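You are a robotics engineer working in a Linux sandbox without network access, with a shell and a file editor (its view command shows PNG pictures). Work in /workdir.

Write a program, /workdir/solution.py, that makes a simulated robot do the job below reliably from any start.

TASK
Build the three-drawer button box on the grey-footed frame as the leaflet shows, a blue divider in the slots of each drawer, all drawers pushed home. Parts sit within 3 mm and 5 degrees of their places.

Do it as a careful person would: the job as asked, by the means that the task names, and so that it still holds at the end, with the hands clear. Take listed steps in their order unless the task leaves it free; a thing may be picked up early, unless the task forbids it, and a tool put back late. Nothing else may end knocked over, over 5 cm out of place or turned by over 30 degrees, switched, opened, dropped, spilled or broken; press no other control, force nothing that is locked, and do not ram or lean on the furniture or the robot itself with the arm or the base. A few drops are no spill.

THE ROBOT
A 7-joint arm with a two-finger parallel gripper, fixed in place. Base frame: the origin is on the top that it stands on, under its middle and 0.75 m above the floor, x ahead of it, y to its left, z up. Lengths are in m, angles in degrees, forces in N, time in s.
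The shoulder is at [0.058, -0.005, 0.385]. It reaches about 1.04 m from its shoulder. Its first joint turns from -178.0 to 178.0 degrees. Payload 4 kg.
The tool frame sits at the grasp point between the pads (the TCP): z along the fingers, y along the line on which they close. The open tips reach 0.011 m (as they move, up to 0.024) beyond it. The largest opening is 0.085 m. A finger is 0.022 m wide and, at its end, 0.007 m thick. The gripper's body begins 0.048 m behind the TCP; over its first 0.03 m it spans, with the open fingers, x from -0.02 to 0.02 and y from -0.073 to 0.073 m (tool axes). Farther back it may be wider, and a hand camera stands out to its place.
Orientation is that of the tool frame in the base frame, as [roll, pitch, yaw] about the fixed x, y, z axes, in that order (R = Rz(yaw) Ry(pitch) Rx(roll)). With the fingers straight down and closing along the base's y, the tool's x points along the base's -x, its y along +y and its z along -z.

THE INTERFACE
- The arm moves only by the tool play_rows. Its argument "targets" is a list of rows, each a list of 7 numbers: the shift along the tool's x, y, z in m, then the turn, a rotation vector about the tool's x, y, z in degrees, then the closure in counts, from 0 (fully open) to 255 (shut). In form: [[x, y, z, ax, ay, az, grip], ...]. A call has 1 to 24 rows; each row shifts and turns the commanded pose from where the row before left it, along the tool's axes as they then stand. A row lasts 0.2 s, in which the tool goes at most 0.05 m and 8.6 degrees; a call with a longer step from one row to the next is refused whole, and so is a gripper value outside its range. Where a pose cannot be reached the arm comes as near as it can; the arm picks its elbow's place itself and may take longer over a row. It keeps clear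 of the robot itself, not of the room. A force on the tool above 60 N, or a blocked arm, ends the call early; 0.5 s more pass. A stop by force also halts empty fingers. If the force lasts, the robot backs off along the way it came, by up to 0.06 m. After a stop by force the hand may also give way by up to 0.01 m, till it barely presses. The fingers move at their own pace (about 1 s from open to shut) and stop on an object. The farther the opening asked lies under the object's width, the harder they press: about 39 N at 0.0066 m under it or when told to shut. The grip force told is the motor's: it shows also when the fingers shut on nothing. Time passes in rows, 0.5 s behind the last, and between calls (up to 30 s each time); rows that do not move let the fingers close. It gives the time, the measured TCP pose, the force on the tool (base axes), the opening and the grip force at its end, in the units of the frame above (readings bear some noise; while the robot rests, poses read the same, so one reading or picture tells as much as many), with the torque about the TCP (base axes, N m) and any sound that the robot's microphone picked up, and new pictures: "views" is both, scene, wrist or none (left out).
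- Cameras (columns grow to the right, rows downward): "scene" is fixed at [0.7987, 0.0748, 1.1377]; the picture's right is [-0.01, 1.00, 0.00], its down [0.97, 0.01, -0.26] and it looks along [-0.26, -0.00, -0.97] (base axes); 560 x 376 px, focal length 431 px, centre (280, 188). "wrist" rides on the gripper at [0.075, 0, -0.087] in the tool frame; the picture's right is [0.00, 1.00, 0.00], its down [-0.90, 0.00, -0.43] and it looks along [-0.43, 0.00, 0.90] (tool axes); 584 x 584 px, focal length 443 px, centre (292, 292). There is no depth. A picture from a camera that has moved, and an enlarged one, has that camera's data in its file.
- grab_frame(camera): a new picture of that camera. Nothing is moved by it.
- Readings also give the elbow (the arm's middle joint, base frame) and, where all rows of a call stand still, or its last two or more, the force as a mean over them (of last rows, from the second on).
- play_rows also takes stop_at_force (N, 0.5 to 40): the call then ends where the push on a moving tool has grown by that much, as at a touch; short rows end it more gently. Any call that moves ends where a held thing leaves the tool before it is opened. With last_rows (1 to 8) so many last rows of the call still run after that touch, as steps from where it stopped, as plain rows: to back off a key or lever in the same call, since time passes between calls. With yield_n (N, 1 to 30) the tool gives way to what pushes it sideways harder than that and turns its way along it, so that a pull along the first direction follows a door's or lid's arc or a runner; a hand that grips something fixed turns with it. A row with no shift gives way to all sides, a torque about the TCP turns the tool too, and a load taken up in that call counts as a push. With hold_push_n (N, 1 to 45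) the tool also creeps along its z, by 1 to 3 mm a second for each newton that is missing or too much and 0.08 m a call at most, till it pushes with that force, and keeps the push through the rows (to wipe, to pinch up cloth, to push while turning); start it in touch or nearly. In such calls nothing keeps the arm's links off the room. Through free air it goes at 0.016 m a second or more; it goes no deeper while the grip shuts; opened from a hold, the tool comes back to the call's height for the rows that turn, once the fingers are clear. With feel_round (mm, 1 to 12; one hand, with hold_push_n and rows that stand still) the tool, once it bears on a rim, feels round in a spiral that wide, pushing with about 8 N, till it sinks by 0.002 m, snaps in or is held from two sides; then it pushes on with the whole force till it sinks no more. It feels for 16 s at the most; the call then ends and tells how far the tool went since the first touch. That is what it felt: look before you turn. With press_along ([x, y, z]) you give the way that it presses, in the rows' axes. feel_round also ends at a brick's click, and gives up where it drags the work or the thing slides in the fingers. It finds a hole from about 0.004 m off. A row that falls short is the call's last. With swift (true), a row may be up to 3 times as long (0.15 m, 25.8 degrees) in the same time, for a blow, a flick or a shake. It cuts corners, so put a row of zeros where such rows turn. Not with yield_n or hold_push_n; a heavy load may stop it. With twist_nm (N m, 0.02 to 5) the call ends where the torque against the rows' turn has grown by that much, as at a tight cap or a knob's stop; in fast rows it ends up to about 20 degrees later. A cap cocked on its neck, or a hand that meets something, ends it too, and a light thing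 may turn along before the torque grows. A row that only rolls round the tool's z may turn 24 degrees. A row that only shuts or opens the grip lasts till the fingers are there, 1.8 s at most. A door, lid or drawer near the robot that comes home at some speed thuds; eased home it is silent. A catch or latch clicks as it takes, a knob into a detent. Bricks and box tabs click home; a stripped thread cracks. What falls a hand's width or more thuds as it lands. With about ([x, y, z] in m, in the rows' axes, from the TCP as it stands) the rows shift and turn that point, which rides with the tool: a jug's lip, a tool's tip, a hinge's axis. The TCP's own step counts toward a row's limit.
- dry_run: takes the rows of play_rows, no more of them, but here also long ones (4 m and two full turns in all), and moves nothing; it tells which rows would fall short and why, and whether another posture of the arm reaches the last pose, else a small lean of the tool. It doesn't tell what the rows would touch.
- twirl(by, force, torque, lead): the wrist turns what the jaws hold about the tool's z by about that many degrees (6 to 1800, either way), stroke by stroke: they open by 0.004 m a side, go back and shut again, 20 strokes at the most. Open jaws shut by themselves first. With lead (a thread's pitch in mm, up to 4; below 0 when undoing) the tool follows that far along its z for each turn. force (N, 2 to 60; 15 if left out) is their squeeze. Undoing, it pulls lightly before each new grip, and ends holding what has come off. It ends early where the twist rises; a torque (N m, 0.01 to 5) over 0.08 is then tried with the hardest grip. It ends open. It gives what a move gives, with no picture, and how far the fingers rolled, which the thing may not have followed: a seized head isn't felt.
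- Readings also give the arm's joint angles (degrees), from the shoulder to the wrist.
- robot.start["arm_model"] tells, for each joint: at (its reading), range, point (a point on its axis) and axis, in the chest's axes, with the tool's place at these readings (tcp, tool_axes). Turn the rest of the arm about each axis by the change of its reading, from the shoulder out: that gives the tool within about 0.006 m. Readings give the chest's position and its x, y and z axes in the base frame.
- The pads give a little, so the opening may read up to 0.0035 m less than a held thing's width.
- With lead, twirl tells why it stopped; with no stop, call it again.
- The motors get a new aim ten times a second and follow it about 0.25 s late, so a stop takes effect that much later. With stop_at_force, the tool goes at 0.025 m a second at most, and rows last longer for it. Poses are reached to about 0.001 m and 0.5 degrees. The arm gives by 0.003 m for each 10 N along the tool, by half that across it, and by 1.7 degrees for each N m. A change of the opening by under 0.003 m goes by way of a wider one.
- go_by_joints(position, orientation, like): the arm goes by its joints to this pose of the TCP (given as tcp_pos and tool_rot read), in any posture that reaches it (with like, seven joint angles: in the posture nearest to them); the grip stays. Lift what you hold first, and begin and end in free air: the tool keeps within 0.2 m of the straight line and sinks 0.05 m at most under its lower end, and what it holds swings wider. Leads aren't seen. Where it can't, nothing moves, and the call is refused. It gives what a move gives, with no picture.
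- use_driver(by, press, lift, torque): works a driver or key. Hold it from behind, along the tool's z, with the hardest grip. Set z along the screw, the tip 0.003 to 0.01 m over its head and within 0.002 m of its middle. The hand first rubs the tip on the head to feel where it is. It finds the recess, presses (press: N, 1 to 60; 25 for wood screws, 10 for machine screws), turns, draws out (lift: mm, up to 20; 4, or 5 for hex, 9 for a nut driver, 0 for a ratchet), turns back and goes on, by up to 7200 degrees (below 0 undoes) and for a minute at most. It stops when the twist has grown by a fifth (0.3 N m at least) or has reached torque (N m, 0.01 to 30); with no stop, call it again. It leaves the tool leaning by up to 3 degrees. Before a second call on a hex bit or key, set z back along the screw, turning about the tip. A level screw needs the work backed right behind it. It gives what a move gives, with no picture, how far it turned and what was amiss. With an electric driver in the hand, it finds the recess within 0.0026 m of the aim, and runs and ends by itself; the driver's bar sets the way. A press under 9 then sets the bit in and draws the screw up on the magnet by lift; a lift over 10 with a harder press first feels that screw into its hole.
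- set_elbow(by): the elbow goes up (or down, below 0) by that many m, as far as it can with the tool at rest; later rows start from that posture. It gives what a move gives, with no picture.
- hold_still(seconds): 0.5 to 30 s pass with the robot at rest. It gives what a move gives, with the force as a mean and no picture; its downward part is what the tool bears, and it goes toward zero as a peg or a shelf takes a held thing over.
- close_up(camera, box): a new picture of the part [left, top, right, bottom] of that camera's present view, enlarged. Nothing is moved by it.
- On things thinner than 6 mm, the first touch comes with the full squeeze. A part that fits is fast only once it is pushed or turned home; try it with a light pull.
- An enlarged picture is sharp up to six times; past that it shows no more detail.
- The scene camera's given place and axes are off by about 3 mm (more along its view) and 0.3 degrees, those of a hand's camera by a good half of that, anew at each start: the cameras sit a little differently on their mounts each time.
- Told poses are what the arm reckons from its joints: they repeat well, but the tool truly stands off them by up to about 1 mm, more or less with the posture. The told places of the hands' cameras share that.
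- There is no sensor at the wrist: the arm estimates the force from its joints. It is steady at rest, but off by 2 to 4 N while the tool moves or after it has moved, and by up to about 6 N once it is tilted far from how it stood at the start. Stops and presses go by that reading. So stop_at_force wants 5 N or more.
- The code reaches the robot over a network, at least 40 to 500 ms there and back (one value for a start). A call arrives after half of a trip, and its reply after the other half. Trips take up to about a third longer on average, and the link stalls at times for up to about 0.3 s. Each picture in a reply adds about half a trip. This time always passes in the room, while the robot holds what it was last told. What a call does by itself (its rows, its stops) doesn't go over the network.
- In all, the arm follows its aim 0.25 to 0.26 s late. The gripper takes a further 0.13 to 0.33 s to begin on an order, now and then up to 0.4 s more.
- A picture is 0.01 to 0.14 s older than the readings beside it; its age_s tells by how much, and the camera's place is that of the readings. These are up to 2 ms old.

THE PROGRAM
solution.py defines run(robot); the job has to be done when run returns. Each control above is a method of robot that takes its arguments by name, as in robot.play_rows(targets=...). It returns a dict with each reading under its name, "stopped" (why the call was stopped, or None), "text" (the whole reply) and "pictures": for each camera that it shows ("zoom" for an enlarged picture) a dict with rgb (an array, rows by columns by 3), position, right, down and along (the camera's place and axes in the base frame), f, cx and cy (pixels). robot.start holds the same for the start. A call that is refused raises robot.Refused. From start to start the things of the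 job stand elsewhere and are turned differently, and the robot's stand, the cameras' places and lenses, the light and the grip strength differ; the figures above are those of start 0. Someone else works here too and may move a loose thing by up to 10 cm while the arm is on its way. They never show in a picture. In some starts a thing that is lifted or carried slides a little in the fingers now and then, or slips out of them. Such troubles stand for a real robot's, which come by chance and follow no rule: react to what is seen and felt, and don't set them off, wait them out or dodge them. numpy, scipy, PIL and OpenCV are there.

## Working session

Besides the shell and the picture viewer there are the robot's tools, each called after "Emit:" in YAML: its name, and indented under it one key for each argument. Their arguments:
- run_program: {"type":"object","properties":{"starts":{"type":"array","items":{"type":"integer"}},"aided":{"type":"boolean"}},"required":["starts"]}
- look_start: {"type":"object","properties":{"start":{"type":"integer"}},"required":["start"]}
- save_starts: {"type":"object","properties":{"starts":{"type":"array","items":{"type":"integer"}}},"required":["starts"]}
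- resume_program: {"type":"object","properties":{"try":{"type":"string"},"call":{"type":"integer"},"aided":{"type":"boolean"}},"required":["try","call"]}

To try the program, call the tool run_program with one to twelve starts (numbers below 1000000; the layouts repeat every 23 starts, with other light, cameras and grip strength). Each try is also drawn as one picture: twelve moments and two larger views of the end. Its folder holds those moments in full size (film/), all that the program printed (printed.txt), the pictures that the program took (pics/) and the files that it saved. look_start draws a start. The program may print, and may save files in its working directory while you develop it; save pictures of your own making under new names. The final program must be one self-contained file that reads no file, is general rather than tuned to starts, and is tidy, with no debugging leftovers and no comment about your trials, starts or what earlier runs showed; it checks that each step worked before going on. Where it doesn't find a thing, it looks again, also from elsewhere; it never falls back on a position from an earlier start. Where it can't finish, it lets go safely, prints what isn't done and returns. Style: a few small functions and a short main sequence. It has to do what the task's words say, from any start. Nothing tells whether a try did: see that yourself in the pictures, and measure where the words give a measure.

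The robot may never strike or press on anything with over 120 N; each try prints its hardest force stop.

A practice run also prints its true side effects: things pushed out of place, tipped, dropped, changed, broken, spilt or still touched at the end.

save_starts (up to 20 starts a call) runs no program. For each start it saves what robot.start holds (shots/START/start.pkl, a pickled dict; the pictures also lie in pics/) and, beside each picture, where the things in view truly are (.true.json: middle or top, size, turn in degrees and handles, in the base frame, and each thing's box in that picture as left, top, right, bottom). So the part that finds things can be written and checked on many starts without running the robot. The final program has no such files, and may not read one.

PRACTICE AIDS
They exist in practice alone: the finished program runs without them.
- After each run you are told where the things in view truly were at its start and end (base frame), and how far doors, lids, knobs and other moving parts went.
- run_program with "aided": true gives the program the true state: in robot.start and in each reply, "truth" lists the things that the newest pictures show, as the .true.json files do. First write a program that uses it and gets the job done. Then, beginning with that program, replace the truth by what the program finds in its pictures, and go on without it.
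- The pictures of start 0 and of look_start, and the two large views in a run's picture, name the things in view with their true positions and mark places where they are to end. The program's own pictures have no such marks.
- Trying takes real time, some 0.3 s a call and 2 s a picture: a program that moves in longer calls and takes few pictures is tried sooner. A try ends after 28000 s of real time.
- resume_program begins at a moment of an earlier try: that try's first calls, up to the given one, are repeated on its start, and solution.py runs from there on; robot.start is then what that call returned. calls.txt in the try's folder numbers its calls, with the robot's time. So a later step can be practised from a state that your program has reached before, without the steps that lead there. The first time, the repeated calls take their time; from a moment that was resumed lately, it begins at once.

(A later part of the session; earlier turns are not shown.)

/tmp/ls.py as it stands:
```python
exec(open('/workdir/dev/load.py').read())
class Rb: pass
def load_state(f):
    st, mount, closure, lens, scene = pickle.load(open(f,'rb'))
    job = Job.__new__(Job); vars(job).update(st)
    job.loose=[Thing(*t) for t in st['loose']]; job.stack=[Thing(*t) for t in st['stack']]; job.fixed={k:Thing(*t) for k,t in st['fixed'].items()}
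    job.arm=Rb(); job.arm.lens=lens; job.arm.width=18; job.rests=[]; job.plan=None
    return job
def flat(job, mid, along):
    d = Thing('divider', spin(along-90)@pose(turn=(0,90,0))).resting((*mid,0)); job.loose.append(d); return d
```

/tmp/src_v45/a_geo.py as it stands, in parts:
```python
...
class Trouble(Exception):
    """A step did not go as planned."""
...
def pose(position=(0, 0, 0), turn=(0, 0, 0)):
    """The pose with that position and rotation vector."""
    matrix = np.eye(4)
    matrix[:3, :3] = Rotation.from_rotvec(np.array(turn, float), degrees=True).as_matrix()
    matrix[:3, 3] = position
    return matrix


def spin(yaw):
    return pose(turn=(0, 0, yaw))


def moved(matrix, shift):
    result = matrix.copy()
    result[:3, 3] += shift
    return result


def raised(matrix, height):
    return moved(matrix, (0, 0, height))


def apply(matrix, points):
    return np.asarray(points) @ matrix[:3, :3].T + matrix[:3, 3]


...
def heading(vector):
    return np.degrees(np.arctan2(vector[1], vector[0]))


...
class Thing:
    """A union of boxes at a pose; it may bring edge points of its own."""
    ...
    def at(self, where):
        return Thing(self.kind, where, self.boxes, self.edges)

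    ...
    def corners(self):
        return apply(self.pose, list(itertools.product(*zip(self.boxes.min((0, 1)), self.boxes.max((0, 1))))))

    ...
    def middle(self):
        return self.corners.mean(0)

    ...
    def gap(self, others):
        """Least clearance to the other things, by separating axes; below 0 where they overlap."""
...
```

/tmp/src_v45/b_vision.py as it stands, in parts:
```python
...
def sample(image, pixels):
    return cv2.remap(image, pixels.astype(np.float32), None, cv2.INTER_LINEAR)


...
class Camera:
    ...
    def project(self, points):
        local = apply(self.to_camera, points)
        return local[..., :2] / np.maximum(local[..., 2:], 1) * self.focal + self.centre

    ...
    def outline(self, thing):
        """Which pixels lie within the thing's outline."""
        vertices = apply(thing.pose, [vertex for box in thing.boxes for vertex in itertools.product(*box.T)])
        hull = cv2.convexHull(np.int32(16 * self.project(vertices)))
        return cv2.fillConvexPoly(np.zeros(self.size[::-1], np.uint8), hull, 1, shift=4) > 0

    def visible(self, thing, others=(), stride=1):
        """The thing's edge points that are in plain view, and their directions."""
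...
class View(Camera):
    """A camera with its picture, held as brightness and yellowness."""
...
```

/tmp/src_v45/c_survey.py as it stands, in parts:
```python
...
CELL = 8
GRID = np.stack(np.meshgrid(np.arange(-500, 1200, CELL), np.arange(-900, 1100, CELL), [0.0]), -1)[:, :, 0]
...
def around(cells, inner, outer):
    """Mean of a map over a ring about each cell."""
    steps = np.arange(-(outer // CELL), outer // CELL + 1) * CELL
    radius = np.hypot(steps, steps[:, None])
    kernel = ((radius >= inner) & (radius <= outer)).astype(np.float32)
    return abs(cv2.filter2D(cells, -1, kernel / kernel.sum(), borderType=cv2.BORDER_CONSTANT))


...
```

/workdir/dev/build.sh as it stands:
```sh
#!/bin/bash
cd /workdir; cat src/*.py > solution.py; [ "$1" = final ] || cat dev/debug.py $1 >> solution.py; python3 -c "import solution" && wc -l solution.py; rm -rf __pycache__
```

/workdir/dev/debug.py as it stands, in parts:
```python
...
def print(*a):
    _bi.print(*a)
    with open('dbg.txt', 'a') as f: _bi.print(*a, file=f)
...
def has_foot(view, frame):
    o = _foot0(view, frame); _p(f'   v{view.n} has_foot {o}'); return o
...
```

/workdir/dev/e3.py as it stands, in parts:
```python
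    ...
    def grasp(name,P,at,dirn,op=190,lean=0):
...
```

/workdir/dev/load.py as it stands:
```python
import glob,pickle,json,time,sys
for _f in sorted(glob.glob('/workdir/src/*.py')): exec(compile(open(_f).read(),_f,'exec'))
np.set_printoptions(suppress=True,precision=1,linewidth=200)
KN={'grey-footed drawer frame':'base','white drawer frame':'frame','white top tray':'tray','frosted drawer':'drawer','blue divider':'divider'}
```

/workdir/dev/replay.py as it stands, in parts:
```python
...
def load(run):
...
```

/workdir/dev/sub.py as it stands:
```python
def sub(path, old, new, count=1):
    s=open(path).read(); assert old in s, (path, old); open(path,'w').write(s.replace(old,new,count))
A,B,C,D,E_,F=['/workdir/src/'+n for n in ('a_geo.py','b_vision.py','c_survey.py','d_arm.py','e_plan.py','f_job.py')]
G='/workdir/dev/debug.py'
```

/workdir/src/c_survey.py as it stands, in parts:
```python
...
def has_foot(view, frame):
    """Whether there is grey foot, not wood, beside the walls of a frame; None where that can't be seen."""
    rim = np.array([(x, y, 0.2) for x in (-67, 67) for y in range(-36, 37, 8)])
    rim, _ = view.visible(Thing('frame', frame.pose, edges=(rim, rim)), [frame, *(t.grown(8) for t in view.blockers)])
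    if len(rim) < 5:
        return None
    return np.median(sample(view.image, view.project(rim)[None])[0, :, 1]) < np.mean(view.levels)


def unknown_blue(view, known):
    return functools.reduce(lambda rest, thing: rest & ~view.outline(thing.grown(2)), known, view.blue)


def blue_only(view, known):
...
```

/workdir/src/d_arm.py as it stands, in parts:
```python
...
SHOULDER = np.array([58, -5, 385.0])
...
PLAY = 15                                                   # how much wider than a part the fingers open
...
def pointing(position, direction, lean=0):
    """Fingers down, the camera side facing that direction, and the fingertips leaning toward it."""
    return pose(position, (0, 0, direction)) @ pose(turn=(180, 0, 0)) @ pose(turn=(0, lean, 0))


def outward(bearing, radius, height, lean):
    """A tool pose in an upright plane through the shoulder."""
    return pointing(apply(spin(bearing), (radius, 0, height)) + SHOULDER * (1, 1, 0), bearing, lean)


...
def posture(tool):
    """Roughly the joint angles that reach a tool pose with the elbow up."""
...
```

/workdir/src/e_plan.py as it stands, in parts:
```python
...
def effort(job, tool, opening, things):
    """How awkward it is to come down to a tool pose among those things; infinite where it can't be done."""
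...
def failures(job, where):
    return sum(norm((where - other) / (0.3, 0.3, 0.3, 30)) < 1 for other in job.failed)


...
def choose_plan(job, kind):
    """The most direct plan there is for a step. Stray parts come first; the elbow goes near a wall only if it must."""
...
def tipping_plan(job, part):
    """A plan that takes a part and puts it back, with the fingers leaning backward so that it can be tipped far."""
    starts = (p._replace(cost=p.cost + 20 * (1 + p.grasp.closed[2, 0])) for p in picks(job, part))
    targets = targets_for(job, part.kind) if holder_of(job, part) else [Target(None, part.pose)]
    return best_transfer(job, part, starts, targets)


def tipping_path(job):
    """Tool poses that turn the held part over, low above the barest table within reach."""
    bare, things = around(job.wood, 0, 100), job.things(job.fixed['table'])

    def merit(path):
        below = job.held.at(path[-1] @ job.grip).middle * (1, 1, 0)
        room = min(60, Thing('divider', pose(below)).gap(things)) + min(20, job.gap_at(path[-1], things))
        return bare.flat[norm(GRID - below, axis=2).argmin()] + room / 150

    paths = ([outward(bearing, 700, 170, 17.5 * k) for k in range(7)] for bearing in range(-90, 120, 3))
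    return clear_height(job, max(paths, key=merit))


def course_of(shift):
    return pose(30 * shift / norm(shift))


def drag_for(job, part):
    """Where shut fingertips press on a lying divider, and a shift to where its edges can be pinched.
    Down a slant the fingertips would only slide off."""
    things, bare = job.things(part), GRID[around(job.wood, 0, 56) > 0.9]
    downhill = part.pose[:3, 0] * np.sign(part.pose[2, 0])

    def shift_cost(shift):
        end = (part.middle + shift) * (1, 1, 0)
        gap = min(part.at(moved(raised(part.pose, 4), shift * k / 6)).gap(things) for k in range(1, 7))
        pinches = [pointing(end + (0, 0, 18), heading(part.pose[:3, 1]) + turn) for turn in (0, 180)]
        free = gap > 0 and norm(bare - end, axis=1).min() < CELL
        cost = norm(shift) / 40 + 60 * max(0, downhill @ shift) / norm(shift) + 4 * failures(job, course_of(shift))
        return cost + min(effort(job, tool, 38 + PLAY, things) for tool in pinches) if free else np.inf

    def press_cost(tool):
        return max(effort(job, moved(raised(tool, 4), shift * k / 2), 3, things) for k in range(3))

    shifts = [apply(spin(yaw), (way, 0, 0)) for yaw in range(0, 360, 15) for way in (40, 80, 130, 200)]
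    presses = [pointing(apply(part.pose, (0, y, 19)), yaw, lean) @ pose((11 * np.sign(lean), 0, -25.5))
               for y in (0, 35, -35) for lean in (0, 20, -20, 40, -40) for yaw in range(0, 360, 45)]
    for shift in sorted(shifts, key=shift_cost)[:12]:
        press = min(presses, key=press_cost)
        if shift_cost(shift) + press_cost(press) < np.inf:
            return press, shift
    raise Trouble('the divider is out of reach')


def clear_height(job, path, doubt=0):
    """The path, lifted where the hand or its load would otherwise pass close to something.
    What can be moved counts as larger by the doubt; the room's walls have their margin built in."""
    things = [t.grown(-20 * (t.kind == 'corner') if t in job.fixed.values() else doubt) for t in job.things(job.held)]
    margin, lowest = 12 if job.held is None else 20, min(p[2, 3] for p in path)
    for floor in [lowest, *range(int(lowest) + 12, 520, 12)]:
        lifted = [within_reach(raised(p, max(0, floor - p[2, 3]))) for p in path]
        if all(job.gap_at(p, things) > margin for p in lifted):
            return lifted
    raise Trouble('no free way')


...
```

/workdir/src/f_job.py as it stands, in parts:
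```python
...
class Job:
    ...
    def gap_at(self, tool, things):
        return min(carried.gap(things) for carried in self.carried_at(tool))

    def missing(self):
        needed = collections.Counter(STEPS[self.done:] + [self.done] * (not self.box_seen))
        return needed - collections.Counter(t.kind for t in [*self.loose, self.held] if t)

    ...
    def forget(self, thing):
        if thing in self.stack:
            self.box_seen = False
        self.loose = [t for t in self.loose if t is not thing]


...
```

```bash
cd /workdir && cat > /tmp/foot2.py <<'E'
exec(open('/workdir/dev/load.py').read())
D=pickle.load(open('/tmp/foot.pkl','rb'))
rows=[]
for d,v,cam,kind,p,yaw,hf,pic,where,lev in D:
    view=View(pic,where,(),lev); fr=Thing('frame',pose(p,(0,0,yaw)))
    def pts(P):
        P=np.array(P,float); q,_=view.visible(Thing('frame',fr.pose,edges=(P,P)),[fr])
        return sample(view.image,view.project(q)[None])[0] if len(q) else np.zeros((0,2))
    side=pts([(x,y,0.2) for x in (-67,67) for y in range(-36,37,8)])
    front=pts([(x,-60.2,-4) for x in range(-60,61,12)]) if apply(inv(fr.pose),view.eye)[1]<-60 else np.zeros((0,2))
    floor=pts([(x,y,4.2) for x in range(-45,46,15) for y in range(-45,46,15)])
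    white=np.percentile(view.image[view.outline(fr),0],75)
    f=lambda a:(len(a), round(float(np.mean(a[:,1]>np.mean(lev))),2) if len(a) else -1, round(float(np.median(a[:,0])-white),2) if len(a) else 9, round(float(np.mean((a[:,1]<np.mean(lev))&(a[:,0]<white-0.6))),2) if len(a) else -1)
    rows.append((kind,hf,cam,f(side),f(front),d,v))
for r in sorted(rows,key=lambda r:(r[1],r[3][2])): print(*r)
E
python3 /tmp/foot2.py > /tmp/foot2.txt; awk '$2=="True"' /tmp/foot2.txt | (head -8; echo ...; tail -25); echo; awk '$2=="None"' /tmp/foot2.txt; echo; awk '$2=="False"' /tmp/foot2.txt | (head -25; echo ...; tail -5);  awk '$2=="False"' /tmp/foot2.txt | sort -k5 -n | head -12
```

```text
0 True scene (16, 0.0, -1.37, 1.0) (11, 0.82, -1.46, 0.18) 045_start67 8
0 True scene (20, 0.0, -1.35, 1.0) (11, 1.0, -0.98, 0.0) 047_start113 7
0 True scene (10, 0.0, -1.34, 1.0) (11, 0.73, -1.33, 0.27) 045_start63 8
0 True scene (18, 0.0, -1.33, 1.0) (0, -1, 9, -1) 046_start73 2
0 True scene (10, 0.0, -1.33, 1.0) (0, -1, 9, -1) 047_start119 5
0 True scene (10, 0.0, -1.31, 1.0) (0, -1, 9, -1) 046_start80 6
0 True scene (18, 0.0, -1.3, 1.0) (11, 1.0, -1.09, 0.0) 047_start97 5
0 True scene (18, 0.0, -1.29, 1.0) (0, -1, 9, -1) 050_start9 2
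...

0 None wrist (10, 0.0, -1.06, 1.0) (0, -1, 9, -1) 051_start121 42
0 None wrist (10, 0.0, -1.04, 0.7) (0, -1, 9, -1) 051_start121 161
frame None scene (8, 0.88, -0.86, 0.0) (11, 1.0, -0.55, 0.0) 047_start102 8
0 None scene (9, 0.67, -0.76, 0.11) (11, 1.0, -0.56, 0.0) 046_start81 8
frame None scene (10, 1.0, -0.72, 0.0) (11, 1.0, -0.54, 0.0) 051_start128 8
frame None scene (10, 1.0, -0.71, 0.0) (11, 1.0, -0.55, 0.0) 047_start105 8
frame None scene (10, 0.5, -0.64, 0.5) (0, -1, 9, -1) 051_start122 6
frame None scene (1, 1.0, -0.61, 0.0) (11, 0.36, -0.25, 0.0) 051_start121 6
frame None scene (4, 1.0, -0.53, 0.0) (0, -1, 9, -1) 045_start60 2
frame None wrist (10, 0.0, -0.43, 0.0) (0, -1, 9, -1) 051_start121 105
0 None wrist (10, 0.0, -0.15, 0.0) (11, 1.0, -0.17, 0.0) 051_start121 73
frame None wrist (0, -1, 9, -1) (0, -1, 9, -1) 047_start113 52
frame None wrist (0, -1, 9, -1) (4, 1.0, -0.71, 0.0) 047_start97 31

frame False wrist (10, 1.0, -1.44, 0.0) (0, -1, 9, -1) 045_start60 16
frame False wrist (10, 1.0, -1.39, 0.0) (11, 1.0, -0.33, 0.0) 051_start121 17
frame False wrist (10, 1.0, -1.24, 0.0) (10, 1.0, -0.37, 0.0) 051_start130 23
frame False wrist (10, 1.0, -1.15, 0.0) (0, -1, 9, -1) 046_start80 23
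frame False scene (18, 1.0, -1.08, 0.0) (11, 1.0, -0.55, 0.0) 047_start118 5
0 False scene (18, 1.0, -1.07, 0.0) (11, 0.82, -0.56, 0.09) 047_start95 7
frame False scene (18, 1.0, -1.01, 0.0) (11, 1.0, -0.68, 0.0) 047_start98 3
frame False scene (9, 1.0, -1.0, 0.0) (11, 1.0, -0.58, 0.0) 045_start67 6
frame False scene (10, 1.0, -0.99, 0.0) (11, 1.0, -0.59, 0.0) 051_start127 8
frame False scene (20, 1.0, -0.95, 0.0) (11, 1.0, -0.53, 0.0) 047_start95 3
frame False scene (10, 1.0, -0.94, 0.0) (11, 1.0, -0.53, 0.0) 046_start79 8
frame False scene (20, 0.95, -0.94, 0.05) (11, 1.0, -0.62, 0.0) 047_start118 2
frame False scene (10, 1.0, -0.9, 0.0) (11, 1.0, -0.59, 0.0) 051_start125 7
frame False scene (20, 1.0, -0.89, 0.0) (11, 1.0, -0.55, 0.0) 051_start130 3
frame False wrist (9, 1.0, -0.88, 0.0) (11, 1.0, -0.56, 0.0) 047_start102 16
frame False scene (18, 0.89, -0.86, 0.0) (11, 1.0, -0.54, 0.0) 045_start68 8
frame False scene (10, 1.0, -0.85, 0.0) (11, 1.0, -0.56, 0.0) 046_start75 8
frame False scene (20, 1.0, -0.85, 0.0) (0, -1, 9, -1) 047_start113 8
frame False scene (9, 1.0, -0.84, 0.0) (11, 1.0, -0.59, 0.0) 045_start64 3
frame False scene (10, 1.0, -0.84, 0.0) (11, 1.0, -0.57, 0.0) 047_start98 8
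frame False scene (20, 1.0, -0.82, 0.0) (11, 1.0, -0.44, 0.0) 047_start108 6
frame False scene (10, 1.0, -0.81, 0.0) (0, -1, 9, -1) 045_start62 3
frame False scene (10, 1.0, -0.81, 0.0) (0, -1, 9, -1) 047_start108 3
frame False scene (18, 1.0, -0.81, 0.0) (11, 1.0, -0.57, 0.0) 050_start16 6
frame False scene (10, 1.0, -0.81, 0.0) (0, -1, 9, -1) 051_start131 4
...
frame False scene (10, 1.0, -0.51, 0.0) (0, -1, 9, -1) 047_start113 55
frame False scene (10, 1.0, -0.51, 0.0) (0, -1, 9, -1) 047_start119 6
frame False scene (16, 0.5, -0.47, 0.0) (0, -1, 9, -1) 046_start76 2
frame False wrist (10, 1.0, -0.45, 0.0) (0, -1, 9, -1) 045_start66 23
frame False wrist (8, 1.0, -0.41, 0.0) (0, -1, 9, -1) 046_start73 53
frame False scene (16, 0.5, -0.47, 0.0) (0, -1, 9, -1) 046_start76 2
frame False scene (16, 0.5, -0.54, 0.0) (11, 1.0, -0.63, 0.0) 046_start76 6
frame False scene (20, 0.5, -0.56, 0.05) (0, -1, 9, -1) 046_start83 2
frame False scene (20, 0.5, -0.57, 0.05) (0, -1, 9, -1) 045_start71 2
frame False scene (20, 0.5, -0.57, 0.3) (11, 0.91, -0.61, 0.09) 051_start122 8
frame False scene (10, 0.8, -0.58, 0.0) (11, 1.0, -0.53, 0.0) 044_start44 7
frame False scene (18, 0.89, -0.86, 0.0) (11, 1.0, -0.54, 0.0) 045_start68 8
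frame False wrist (9, 0.89, -0.69, 0.0) (11, 1.0, -0.5, 0.0) 046_start81 16
frame False scene (10, 0.9, -0.72, 0.0) (11, 1.0, -0.59, 0.0) 047_start102 3
frame False scene (10, 0.9, -0.78, 0.1) (11, 1.0, -0.59, 0.0) 046_start79 5
frame False scene (18, 0.94, -0.75, 0.06) (11, 1.0, -0.59, 0.0) 045_start70 4
frame False scene (20, 0.95, -0.94, 0.05) (11, 1.0, -0.62, 0.0) 047_start118 2
```

```bash
cd /workdir && awk '$2=="True"' /tmp/foot2.txt | tail -22;  awk '$2=="True"' /tmp/foot2.txt | wc -l;  awk '$2=="True" && $7!="1.0)"' /tmp/foot2.txt
```

```text
0 True scene (10, 0.0, -1.05, 1.0) (0, -1, 9, -1) 051_start130 7
0 True scene (10, 0.0, -1.04, 1.0) (0, -1, 9, -1) 045_start66 4
0 True scene (10, 0.0, -1.04, 1.0) (0, -1, 9, -1) 046_start72 3
0 True scene (10, 0.0, -1.04, 1.0) (0, -1, 9, -1) 050_start26 3
0 True wrist (10, 0.0, -1.04, 1.0) (0, -1, 9, -1) 051_start121 16
0 True scene (10, 0.0, -1.04, 1.0) (11, 0.0, -1.39, 0.73) 051_start121 127
0 True scene (10, 0.0, -1.04, 1.0) (11, 0.0, -1.39, 0.73) 051_start121 139
0 True scene (10, 0.0, -1.04, 1.0) (0, -1, 9, -1) 051_start128 4
0 True scene (10, 0.0, -1.03, 1.0) (0, -1, 9, -1) 046_start82 5
0 True scene (10, 0.0, -1.03, 1.0) (0, -1, 9, -1) 047_start105 5
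0 True scene (10, 0.0, -1.03, 1.0) (0, -1, 9, -1) 047_start118 3
0 True scene (10, 0.0, -1.03, 1.0) (0, -1, 9, -1) 047_start95 5
0 True scene (10, 0.0, -1.03, 1.0) (11, 0.0, -1.38, 0.73) 051_start121 98
0 True scene (10, 0.0, -1.03, 1.0) (11, 0.0, -1.36, 0.73) 051_start121 154
0 True scene (10, 0.0, -1.03, 1.0) (0, -1, 9, -1) 051_start129 5
0 True scene (10, 0.0, -1.02, 1.0) (0, -1, 9, -1) 050_start0 3
0 True wrist (10, 0.0, -1.02, 1.0) (0, -1, 9, -1) 051_start121 57
0 True scene (10, 0.0, -1.02, 1.0) (11, 1.0, -0.87, 0.0) 051_start125 6
0 True scene (10, 0.0, -1.01, 1.0) (0, -1, 9, -1) 045_start60 6
0 True scene (10, 0.0, -1.01, 1.0) (11, 1.0, -1.16, 0.0) 047_start102 4
0 True scene (16, 0.0, -0.74, 0.5) (0, -1, 9, -1) 051_start124 3
frame True scene (10, 0.3, -0.19, 0.0) (11, 1.0, -0.48, 0.0) 051_start121 7
75
0 True scene (16, 0.0, -0.74, 0.5) (0, -1, 9, -1) 051_start124 3
frame True scene (10, 0.3, -0.19, 0.0) (11, 1.0, -0.48, 0.0) 051_start121 7
```

```bash
cd /workdir && cp -r src /tmp/src_v51 && cat > /tmp/ed.py <<'E'
exec(open('/workdir/dev/sub.py').read())
sub(C, '''    """Whether there is grey foot, not wood, beside the walls of a frame; None where that can't be seen."""''',
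 '''    """Whether there is dark grey foot, not wood, beside the walls of a frame; None where that can't be seen."""''')
sub(C, '''    if len(rim) < 5:
        return None
    return np.median(sample(view.image, view.project(rim)[None])[0, :, 1]) < np.mean(view.levels)
''', '''    if len(rim) < 5:
        return None
    light, yellow = sample(view.image, view.project(rim)[None])[0].T
    wood = yellow > np.mean(view.levels)
    foot = ~wood & (light < np.percentile(view.image[view.outline(frame), 0], 75) - 0.75)
    if foot.sum() > 4 + 2 * wood.sum():
        return True
    return False if wood.sum() > 2 + foot.sum() else None
''')
s=open(E_).read()
a=s.index('def drag_for'); b=s.index('def clear_height')
new='''def drag_for(job, part):
    """Where shut fingertips press on a lying divider, and a shift to where its edges can be pinched, or else to where
    a second shift leads there. Down a slant the fingertips would only slide off."""
    things, bare = job.things(part), GRID[around(job.wood, 0, 56) > 0.9]
    downhill = part.pose[:3, 0] * np.sign(part.pose[2, 0])
    shifts = [apply(spin(yaw), (way, 0, 0)) for yaw in range(0, 360, 15) for way in (40, 80, 130, 200)]
    presses = [pointing(apply(part.pose, (0, y, 19)), yaw, lean) @ pose((11 * np.sign(lean), 0, -25.5))
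               for y in (0, 35, -35) for lean in (0, 20, -20, 40, -40) for yaw in range(0, 360, 45)]

    def free(shift, start=0):
        stops = (part.at(moved(raised(part.pose, 4), start + shift * k / 6)) for k in range(1, 7))
        on_table = norm(bare - (part.middle + start + shift) * (1, 1, 0), axis=1).min() < CELL
        return on_table and all(stop.gap(things) > 0 for stop in stops)

    def pinch_cost(shift):
        end, along = (part.middle + shift) * (1, 1, 0) + (0, 0, 18), heading(part.pose[:3, 1])
        return min(effort(job, pointing(end, along + turn), 38 + PLAY, things) for turn in (0, 180))

    def onward_cost(shift):
        seconds = (second for second in shifts[2::8] + shifts[3::8] if free(second, shift))
        return min((norm(second) / 40 + pinch_cost(shift + second) for second in seconds), default=np.inf)

    def shift_cost(shift):
        cost = norm(shift) / 40 + 60 * max(0, downhill @ shift) / norm(shift) + 4 * failures(job, course_of(shift))
        return cost + end_cost(shift) if free(shift) else np.inf

    def press_cost(tool):
        return max(effort(job, moved(raised(tool, 4), shift * k / 2), 3, things) for k in range(3))

    for end_cost in (pinch_cost, onward_cost):
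        for shift in sorted(shifts, key=shift_cost)[:12]:
            if shift_cost(shift) < np.inf and press_cost(press := min(presses, key=press_cost)) < np.inf:
                return press, shift
    raise Trouble('the divider is out of reach')


'''
open(E_,'w').write(s[:a]+new+s[b:])
E
python3 /tmp/ed.py && cat > /tmp/t124.py <<'E'
exec(open('/tmp/ls.py').read())
job = load_state('/workdir/runs/051_start124/state294.pkl')
part = [t for t in job.loose if t.kind=='divider'][0]
for i in range(4):
    t=time.time(); p=choose_plan(job,'divider'); print('plan',p.cost,time.time()-t)
    if p.part: print(p.target.seat); break
    t=time.time(); press,shift=drag_for(job,part); print(press[:3,3],press[:3,2],shift,time.time()-t)
    job.failed.append(course_of(shift)); part.pose=moved(part.pose,shift)
E
python3 /tmp/t124.py
cat > /tmp/foot3.py <<'E'
exec(open('/workdir/dev/load.py').read())
D=pickle.load(open('/tmp/foot.pkl','rb')); c=collections.Counter()
for d,v,cam,kind,p,yaw,hf,pic,where,lev in D:
    view=View(pic,where,(),lev); fr=Thing('frame',pose(p,(0,0,yaw)))
    n=has_foot(view,fr); c[hf,n]+=1
    if str(n)!=hf: print(d,v,cam,kind,hf,n)
print(c)
E
python3 /tmp/foot3.py
```

```text
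plan inf 3.7422561645507812
[213.1 764.   27.7] [ 0.   0.6 -0.8] [130.   0.   0.] 3.0247702598571777
plan inf 4.047002077102661
[372.4 766.3  27.7] [ 0.5  0.5 -0.8] [  -0. -200.    0.] 0.6956319808959961
plan 11.429136579680653 2.6940863132476807
[[  0.    1.    0.  251.9]
 [ -0.    0.   -1.  661.6]
 [ -1.    0.    0.   22.7]
 [  0.    0.    0.    1. ]]
046_start81 8 scene 0 None False
047_start102 8 scene frame None False
047_start105 8 scene frame None False
051_start121 7 scene frame True False
051_start121 42 wrist 0 None True
051_start121 161 wrist 0 None True
051_start128 8 scene frame None False
Counter({('False', False): 126, ('True', True): 74, ('None', None): 7, ('None', False): 4, ('None', True): 2, ('True', False): 1})
```

```bash
cd /workdir && cat > /tmp/ttip.py <<'E'
exec(open('/tmp/ls.py').read())
def tipping_path2(job):
    bare, things = around(job.wood, 0, 100), job.things(job.fixed['table'])
    walls = [t for t in things if t.kind == 'corner']
    def merit(path):
        below = Thing('divider', pose(job.held.at(path[-1] @ job.grip).middle * (1, 1, 0)))
        room = min(60, below.gap(things)) + min(250, below.gap(job.fixed[k] for k in ('corner','leaflet'))) / 3
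        return bare.flat[norm(GRID - below.middle, axis=2).argmin()] + room / 150 + min(20, *(job.gap_at(tool, things) for tool in path[::2])) / 100
    paths = ([outward(bearing, radius, 170, 17.5 * k) for k in range(7)] for bearing in range(-90, 120, 4) for radius in (700,))
    return clear_height(job, max(paths, key=merit))
for s in (120,122,123,124,126,127,128,129,130,131):
    fs=sorted(glob.glob(f'/workdir/runs/051_start{s}/state*.pkl'),key=lambda f:int(f.split('state')[1][:-4]))
    for f in fs:
        job=load_state(f)
        if job.done==1 and not job.missing(): break
    holder=job.stack.pop(); job.loose.append(holder)
    plan=tipping_plan(job,holder)
    if not plan.part: print(s,'none'); continue
    job.forget(holder); job.held=holder; job.grip=inv(plan.grasp.closed)
    o=[]
    for fn in (tipping_path,tipping_path2):
        t=time.time()
        try: path=fn(job)
        except Trouble as e: o.append(str(e)); continue
        h=job.held.at(path[-1]@job.grip); below=Thing('divider',pose(h.middle*(1,1,0)))
        o.append(f"z {path[-1][2,3]:.0f} low {h.corners[:,2].min():.0f} at {h.middle[:2]} wall {below.gap([job.fixed['corner']]):.0f} leaf {below.gap([job.fixed['leaflet']]):.0f} any {below.gap(job.things(job.fixed['table'])):.0f} bare {around(job.wood,0,100).flat[norm(GRID-h.middle*(1,1,0),axis=2).argmin()]:.2f} {time.time()-t:.1f}s")
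    print(s,' | '.join(o))
E
python3 /tmp/ttip.py
```

```text
120 z 230 low 221 at [735.8 150.4] wall 567 leaf 297 any 72 bare 0.98 0.4s | z 181 low 172 at [743.  114.8] wall 597 leaf 330 any 92 bare 0.86 0.5s
122 z 242 low 233 at [711.1 233.8] wall 595 leaf 348 any 45 bare 0.88 0.4s | z 242 low 233 at [702.4 256.4] wall 573 leaf 326 any 29 bare 0.95 0.6s
123 z 409 low 396 at [757.2 -89.2] wall 50 leaf 143 any 50 bare 1.00 0.6s | z 170 low 157 at [470.6 565.7] wall 705 leaf 446 any 44 bare 0.16 0.6s
124 z 230 low 221 at [475.7 551. ] wall 580 leaf 321 any 76 bare 0.96 0.4s | z 229 low 220 at [465.9 558.2] wall 570 leaf 312 any 65 bare 0.98 0.6s
126 z 217 low 200 at [605.5 451.5] wall 634 leaf 365 any 64 bare 0.52 0.3s | z 206 low 189 at [621.1 432.1] wall 619 leaf 342 any 40 bare 0.58 0.5s
127 z 229 low 220 at [486.9 542.3] wall 570 leaf 332 any 56 bare 0.91 0.4s | z 242 low 233 at [505.8 527. ] wall 588 leaf 349 any 80 bare 0.80 0.6s
128 z 230 low 221 at [567.3 468.5] wall 216 leaf 54 any 41 bare 0.94 0.4s | z 218 low 209 at [749.7  66.7] wall 629 leaf 386 any 29 bare 0.62 0.6s
129 z 230 low 217 at [450.5 579.8] wall 593 leaf 307 any 120 bare 1.00 0.4s | z 230 low 217 at [429.8 593.1] wall 573 leaf 287 any 106 bare 1.00 0.6s
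130 z 170 low 161 at [697.7 267.6] wall 434 leaf 174 any 13 bare 0.84 0.4s | z 170 low 161 at [702.4 256.4] wall 445 leaf 186 any 24 bare 0.84 0.5s
131 z 445 low 432 at [761.8 -31.2] wall 87 leaf 80 any 80 bare 0.97 0.5s | z 170 low 157 at [345.9 637.7] wall 756 leaf 506 any 180 bare 0.00 0.5s
```

```bash
cd /workdir && python3 - <<'E'
s=open('/tmp/ttip.py').read()
a=s.index('def tipping_path2'); b=s.index('for s in (120')
new='''def tipping_path2(job):
    bare, things = around(job.wood, 0, 100), job.things(job.fixed['table'])
    def merit(path):
        below = Thing('divider', pose(job.held.at(path[-1] @ job.grip).middle * (1, 1, 0)))
        room = min(60, below.gap(things)) + min(200, below.gap(job.fixed.values() - {job.fixed['table']})) * 0
        return bare.flat[norm(GRID - below.middle, axis=2).argmin()] + room / 150
    paths = ([outward(bearing, radius, 170, 17.5 * k) for k in range(7)] for bearing in range(-90, 120, 3) for radius in (620, 660, 700))
    return max(paths, key=merit)
def tipping_path2(job):
    bare, things = around(job.wood, 0, 100), job.things(job.fixed['table'])
    walls = [t for t in things if t.kind == 'corner']
    def merit(path):
        below = Thing('divider', pose(job.held.at(path[-1] @ job.grip).middle * (1, 1, 0)))
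        room = min(60, below.gap(things)) + min(200, below.gap(walls)) / 3 + min(20, *(job.gap_at(tool, things) for tool in path[::3]))
        return bare.flat[norm(GRID - below.middle, axis=2).argmin()] + room / 200
    paths = ([outward(bearing, radius, 170, 17.5 * k) for k in range(7)] for bearing in range(-90, 120, 3) for radius in (600, 650, 700))
    return clear_height(job, max(paths, key=merit))
'''
s=s[:a]+new+s[b:]
s=s.replace('''{time.time()-t:.1f}s"''','''{time.time()-t:.1f}s r {norm((path[-1][:3,3]-SHOULDER)[:2]):.0f} bend {posture(path[-1])[5]:.0f}"''')
open('/tmp/ttip.py','w').write(s)
E
python3 /tmp/ttip.py; grep -h -A12 'tip_out' runs/050_start*/dbg.txt | grep -i 'stop\|refus' | head; python3 - <<'E'
import pickle
st,log=pickle.load(open('/workdir/runs/051_start121/log.pkl','rb'))
print([j['range'] for j in st['arm_model']['joints']] if 'joints' in st['arm_model'] else st['arm_model'])
E
```

```text
120 z 230 low 221 at [735.8 150.4] wall 567 leaf 297 any 72 bare 0.98 0.4s r 700 bend -107 | z 217 low 208 at [693.3 109.5] wall 565 leaf 305 any 118 bare 0.98 1.7s r 650 bend -117
122 z 242 low 233 at [711.1 233.8] wall 595 leaf 348 any 45 bare 0.88 0.4s r 700 bend -107 | z 218 low 209 at [596.  250.7] wall 501 leaf 260 any 53 bare 1.00 1.8s r 600 bend -127
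123 z 409 low 396 at [757.2 -89.2] wall 50 leaf 143 any 50 bare 1.00 0.5s r 700 bend -93 | z 218 low 205 at [661.1 249. ] wall 388 leaf 112 any 42 bare 0.82 1.7s r 650 bend -117
124 z 230 low 221 at [475.7 551. ] wall 580 leaf 321 any 76 bare 0.96 0.4s r 700 bend -107 | z 242 low 233 at [421.  528.8] wall 525 leaf 264 any 79 bare 0.99 1.7s r 650 bend -116
126 z 217 low 200 at [605.5 451.5] wall 634 leaf 365 any 64 bare 0.52 0.4s r 700 bend -108 | z 218 low 201 at [586.7 395. ] wall 589 leaf 315 any 38 bare 0.67 1.6s r 650 bend -117
127 z 229 low 220 at [486.9 542.3] wall 570 leaf 332 any 56 bare 0.91 0.4s r 700 bend -107 | z 206 low 197 at [394.7 486.3] wall 477 leaf 233 any 61 bare 0.91 1.8s r 600 bend -127
128 z 230 low 221 at [567.3 468.5] wall 216 leaf 54 any 41 bare 0.94 0.4s r 700 bend -107 | z 229 low 220 at [648.5  73.5] wall 553 leaf 312 any 75 bare 1.00 1.7s r 600 bend -127
129 z 230 low 217 at [450.5 579.8] wall 593 leaf 307 any 120 bare 1.00 0.4s r 700 bend -107 | z 230 low 217 at [425.5 536.5] wall 568 leaf 287 any 81 bare 1.00 1.7s r 650 bend -117
130 z 170 low 161 at [697.7 267.6] wall 434 leaf 174 any 13 bare 0.84 0.3s r 700 bend -109 | z 170 low 161 at [697.7 267.6] wall 434 leaf 174 any 13 bare 0.84 1.6s r 700 bend -109
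131 z 445 low 432 at [761.8 -31.2] wall 87 leaf 80 any 80 bare 0.97 0.5s r 700 bend -89 | z 445 low 432 at [761.8 -31.2] wall 87 leaf 80 any 80 bare 0.97 1.8s r 700 bend -89
[ 163.1 c74] REFUSED go_by_joints it found no way there; nothing moved
[ 145.4 c75] REFUSED go_by_joints it found no way there; nothing moved
[ 179.4 c88]    STOP stopped in row 13: the force on the tool changed by as much  [0.9, -2.7, 2.2] [0.5297, 0.3071, 0.0489] [11.5, 79.1, -8.2, 50.5, -28.0, 79.9, -43.4]
[ 124.0 c66]    STOP stopped in row 7: the force on the tool changed by as much a [0.7, -0.8, 0.8] [0.2123, 0.4633, 0.0685] [79.9, 67.0, -2.7, 66.1, 18.0, 74.8, 20.8]
[ 165.8 c89] REFUSED go_by_joints it found no way there; nothing moved
{'at': [-3.61, 35.02, -41.58, 85.12, 24.09, 69.04, 138.5], 'range': [[-175.0, 175.0], [-126.0, 126.0], [-175.0, 175.0], [2.0, 145.0], [-175.0, 175.0], [-117.0, 117.0], [-175.0, 175.0]], 'point': [[0.06, 0.0, -0.1283], [0.0597, -0.0054, 0.0], [0.1797, -0.0193, 0.1723], [0.2971, -0.022, 0.3471], [0.4397, 0.1119, 0.2749], [0.5137, 0.1775, 0.2369], [0.5136, 0.1776, 0.0695]], 'axis': [[0.0, 0.0, 1.0], [0.063, 0.998, 0.0], [-0.5727, 0.0362, -0.819], [-0.4953, 0.7808, 0.3808], [-0.6996, -0.6184, 0.3581], [-0.6624, 0.7492, -0.0003], [0.0001, 0.0004, 1.0]], 'slides': [False, False, False, False, False, False, False], 'tcp': [0.5136, 0.1775, -0.0726], 'tool_axes': [[-1.0, 0.0004, 0.0001], [0.0004, 1.0, -0.0004], [-0.0001, -0.0004, -1.0]]}
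```

```bash
cd /workdir && cat > /tmp/ed.py <<'E'
exec(open('/workdir/dev/sub.py').read())
s=open(E_).read()
a=s.index('def tipping_path'); b=s.index('def course_of')
new='''def tipping_path(job):
    """Tool poses that turn the held part over, low above the barest table within reach and away from the walls."""
    bare, things = around(job.wood, 0, 100), job.things(job.fixed['table'])
    walls = [t for t in things if t.kind == 'corner']

    def merit(path):
        below = Thing('divider', pose(job.held.at(path[-1] @ job.grip).middle * (1, 1, 0)))
        room = min(60, below.gap(things)) + min(200, below.gap(walls)) / 2
        room += 2 * min(20, *(job.gap_at(tool, things) for tool in path[::3]))
        return bare.flat[norm(GRID - below.middle, axis=2).argmin()] + room / 200

    paths = ([outward(bearing, radius, 170, 17.5 * k) for k in range(7)]
             for bearing in range(-90, 120, 3) for radius in (700, 670))
    return clear_height(job, max(paths, key=merit))


'''
open(E_,'w').write(s[:a]+new+s[b:])
E
python3 /tmp/ed.py; sed -i 's/for fn in (tipping_path,tipping_path2)/for fn in (tipping_path,)/' /tmp/ttip.py; python3 /tmp/ttip.py; dev/build.sh; awk 'length>120' src/*.py
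```

```text
120 z 218 low 209 at [706.2 145.7] wall 549 leaf 283 any 97 bare 1.00 1.2s r 670 bend -113
122 z 230 low 221 at [671. 254.] wall 552 leaf 307 any 45 bare 1.00 1.1s r 670 bend -113
123 z 218 low 205 at [678.9 258.1] wall 397 leaf 121 any 41 bare 0.88 1.1s r 670 bend -113
124 z 230 low 221 at [459.3 525.8] wall 564 leaf 301 any 94 bare 0.99 1.1s r 670 bend -113
126 z 194 low 177 at [603.5 405.9] wall 600 leaf 321 any 34 bare 0.66 1.2s r 670 bend -114
127 z 229 low 220 at [466.8 520. ] wall 549 leaf 309 any 47 bare 0.96 1.1s r 670 bend -113
128 z 230 low 221 at [567.3 468.5] wall 216 leaf 54 any 41 bare 0.94 1.1s r 700 bend -107
129 z 218 low 205 at [435.5 553.8] wall 578 leaf 292 any 97 bare 1.00 1.2s r 670 bend -113
130 z 170 low 161 at [697.7 267.6] wall 434 leaf 174 any 13 bare 0.84 1.0s r 700 bend -109
131 z 218 low 205 at [550.9 455.2] wall 574 leaf 345 any 32 bare 0.64 1.1s r 670 bend -113
1789 solution.py
```

```bash
cd /workdir && sed -i 's/for radius in (700, 670))/for radius in (700, 678))/' src/e_plan.py && python3 /tmp/ttip.py; dev/build.sh
```

```text
120 z 218 low 209 at [714.1 147. ] wall 554 leaf 287 any 90 bare 1.00 0.8s r 678 bend -112
122 z 230 low 221 at [678.1 257.6] wall 555 leaf 309 any 39 bare 0.99 0.9s r 678 bend -111
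123 z 218 low 205 at [686.1 261.7] wall 401 leaf 124 any 36 bare 0.90 1.0s r 678 bend -112
124 z 230 low 221 at [463.7 532.5] wall 568 leaf 306 any 87 bare 0.99 1.0s r 678 bend -111
126 z 182 low 165 at [631.2 380.8] wall 575 leaf 290 any -2 bare 0.66 1.1s r 678 bend -112
127 z 229 low 220 at [472.2 526. ] wall 555 leaf 315 any 50 bare 0.94 1.1s r 678 bend -111
128 z 230 low 221 at [567.3 468.5] wall 216 leaf 54 any 41 bare 0.94 1.2s r 700 bend -107
129 z 230 low 217 at [439.5 560.7] wall 582 leaf 296 any 103 bare 1.00 1.1s r 678 bend -111
130 z 170 low 161 at [697.7 267.6] wall 434 leaf 174 any 13 bare 0.84 1.0s r 700 bend -109
131 z 218 low 205 at [532.1 485.8] wall 604 leaf 373 any 51 bare 0.54 1.1s r 678 bend -112
1789 solution.py
```

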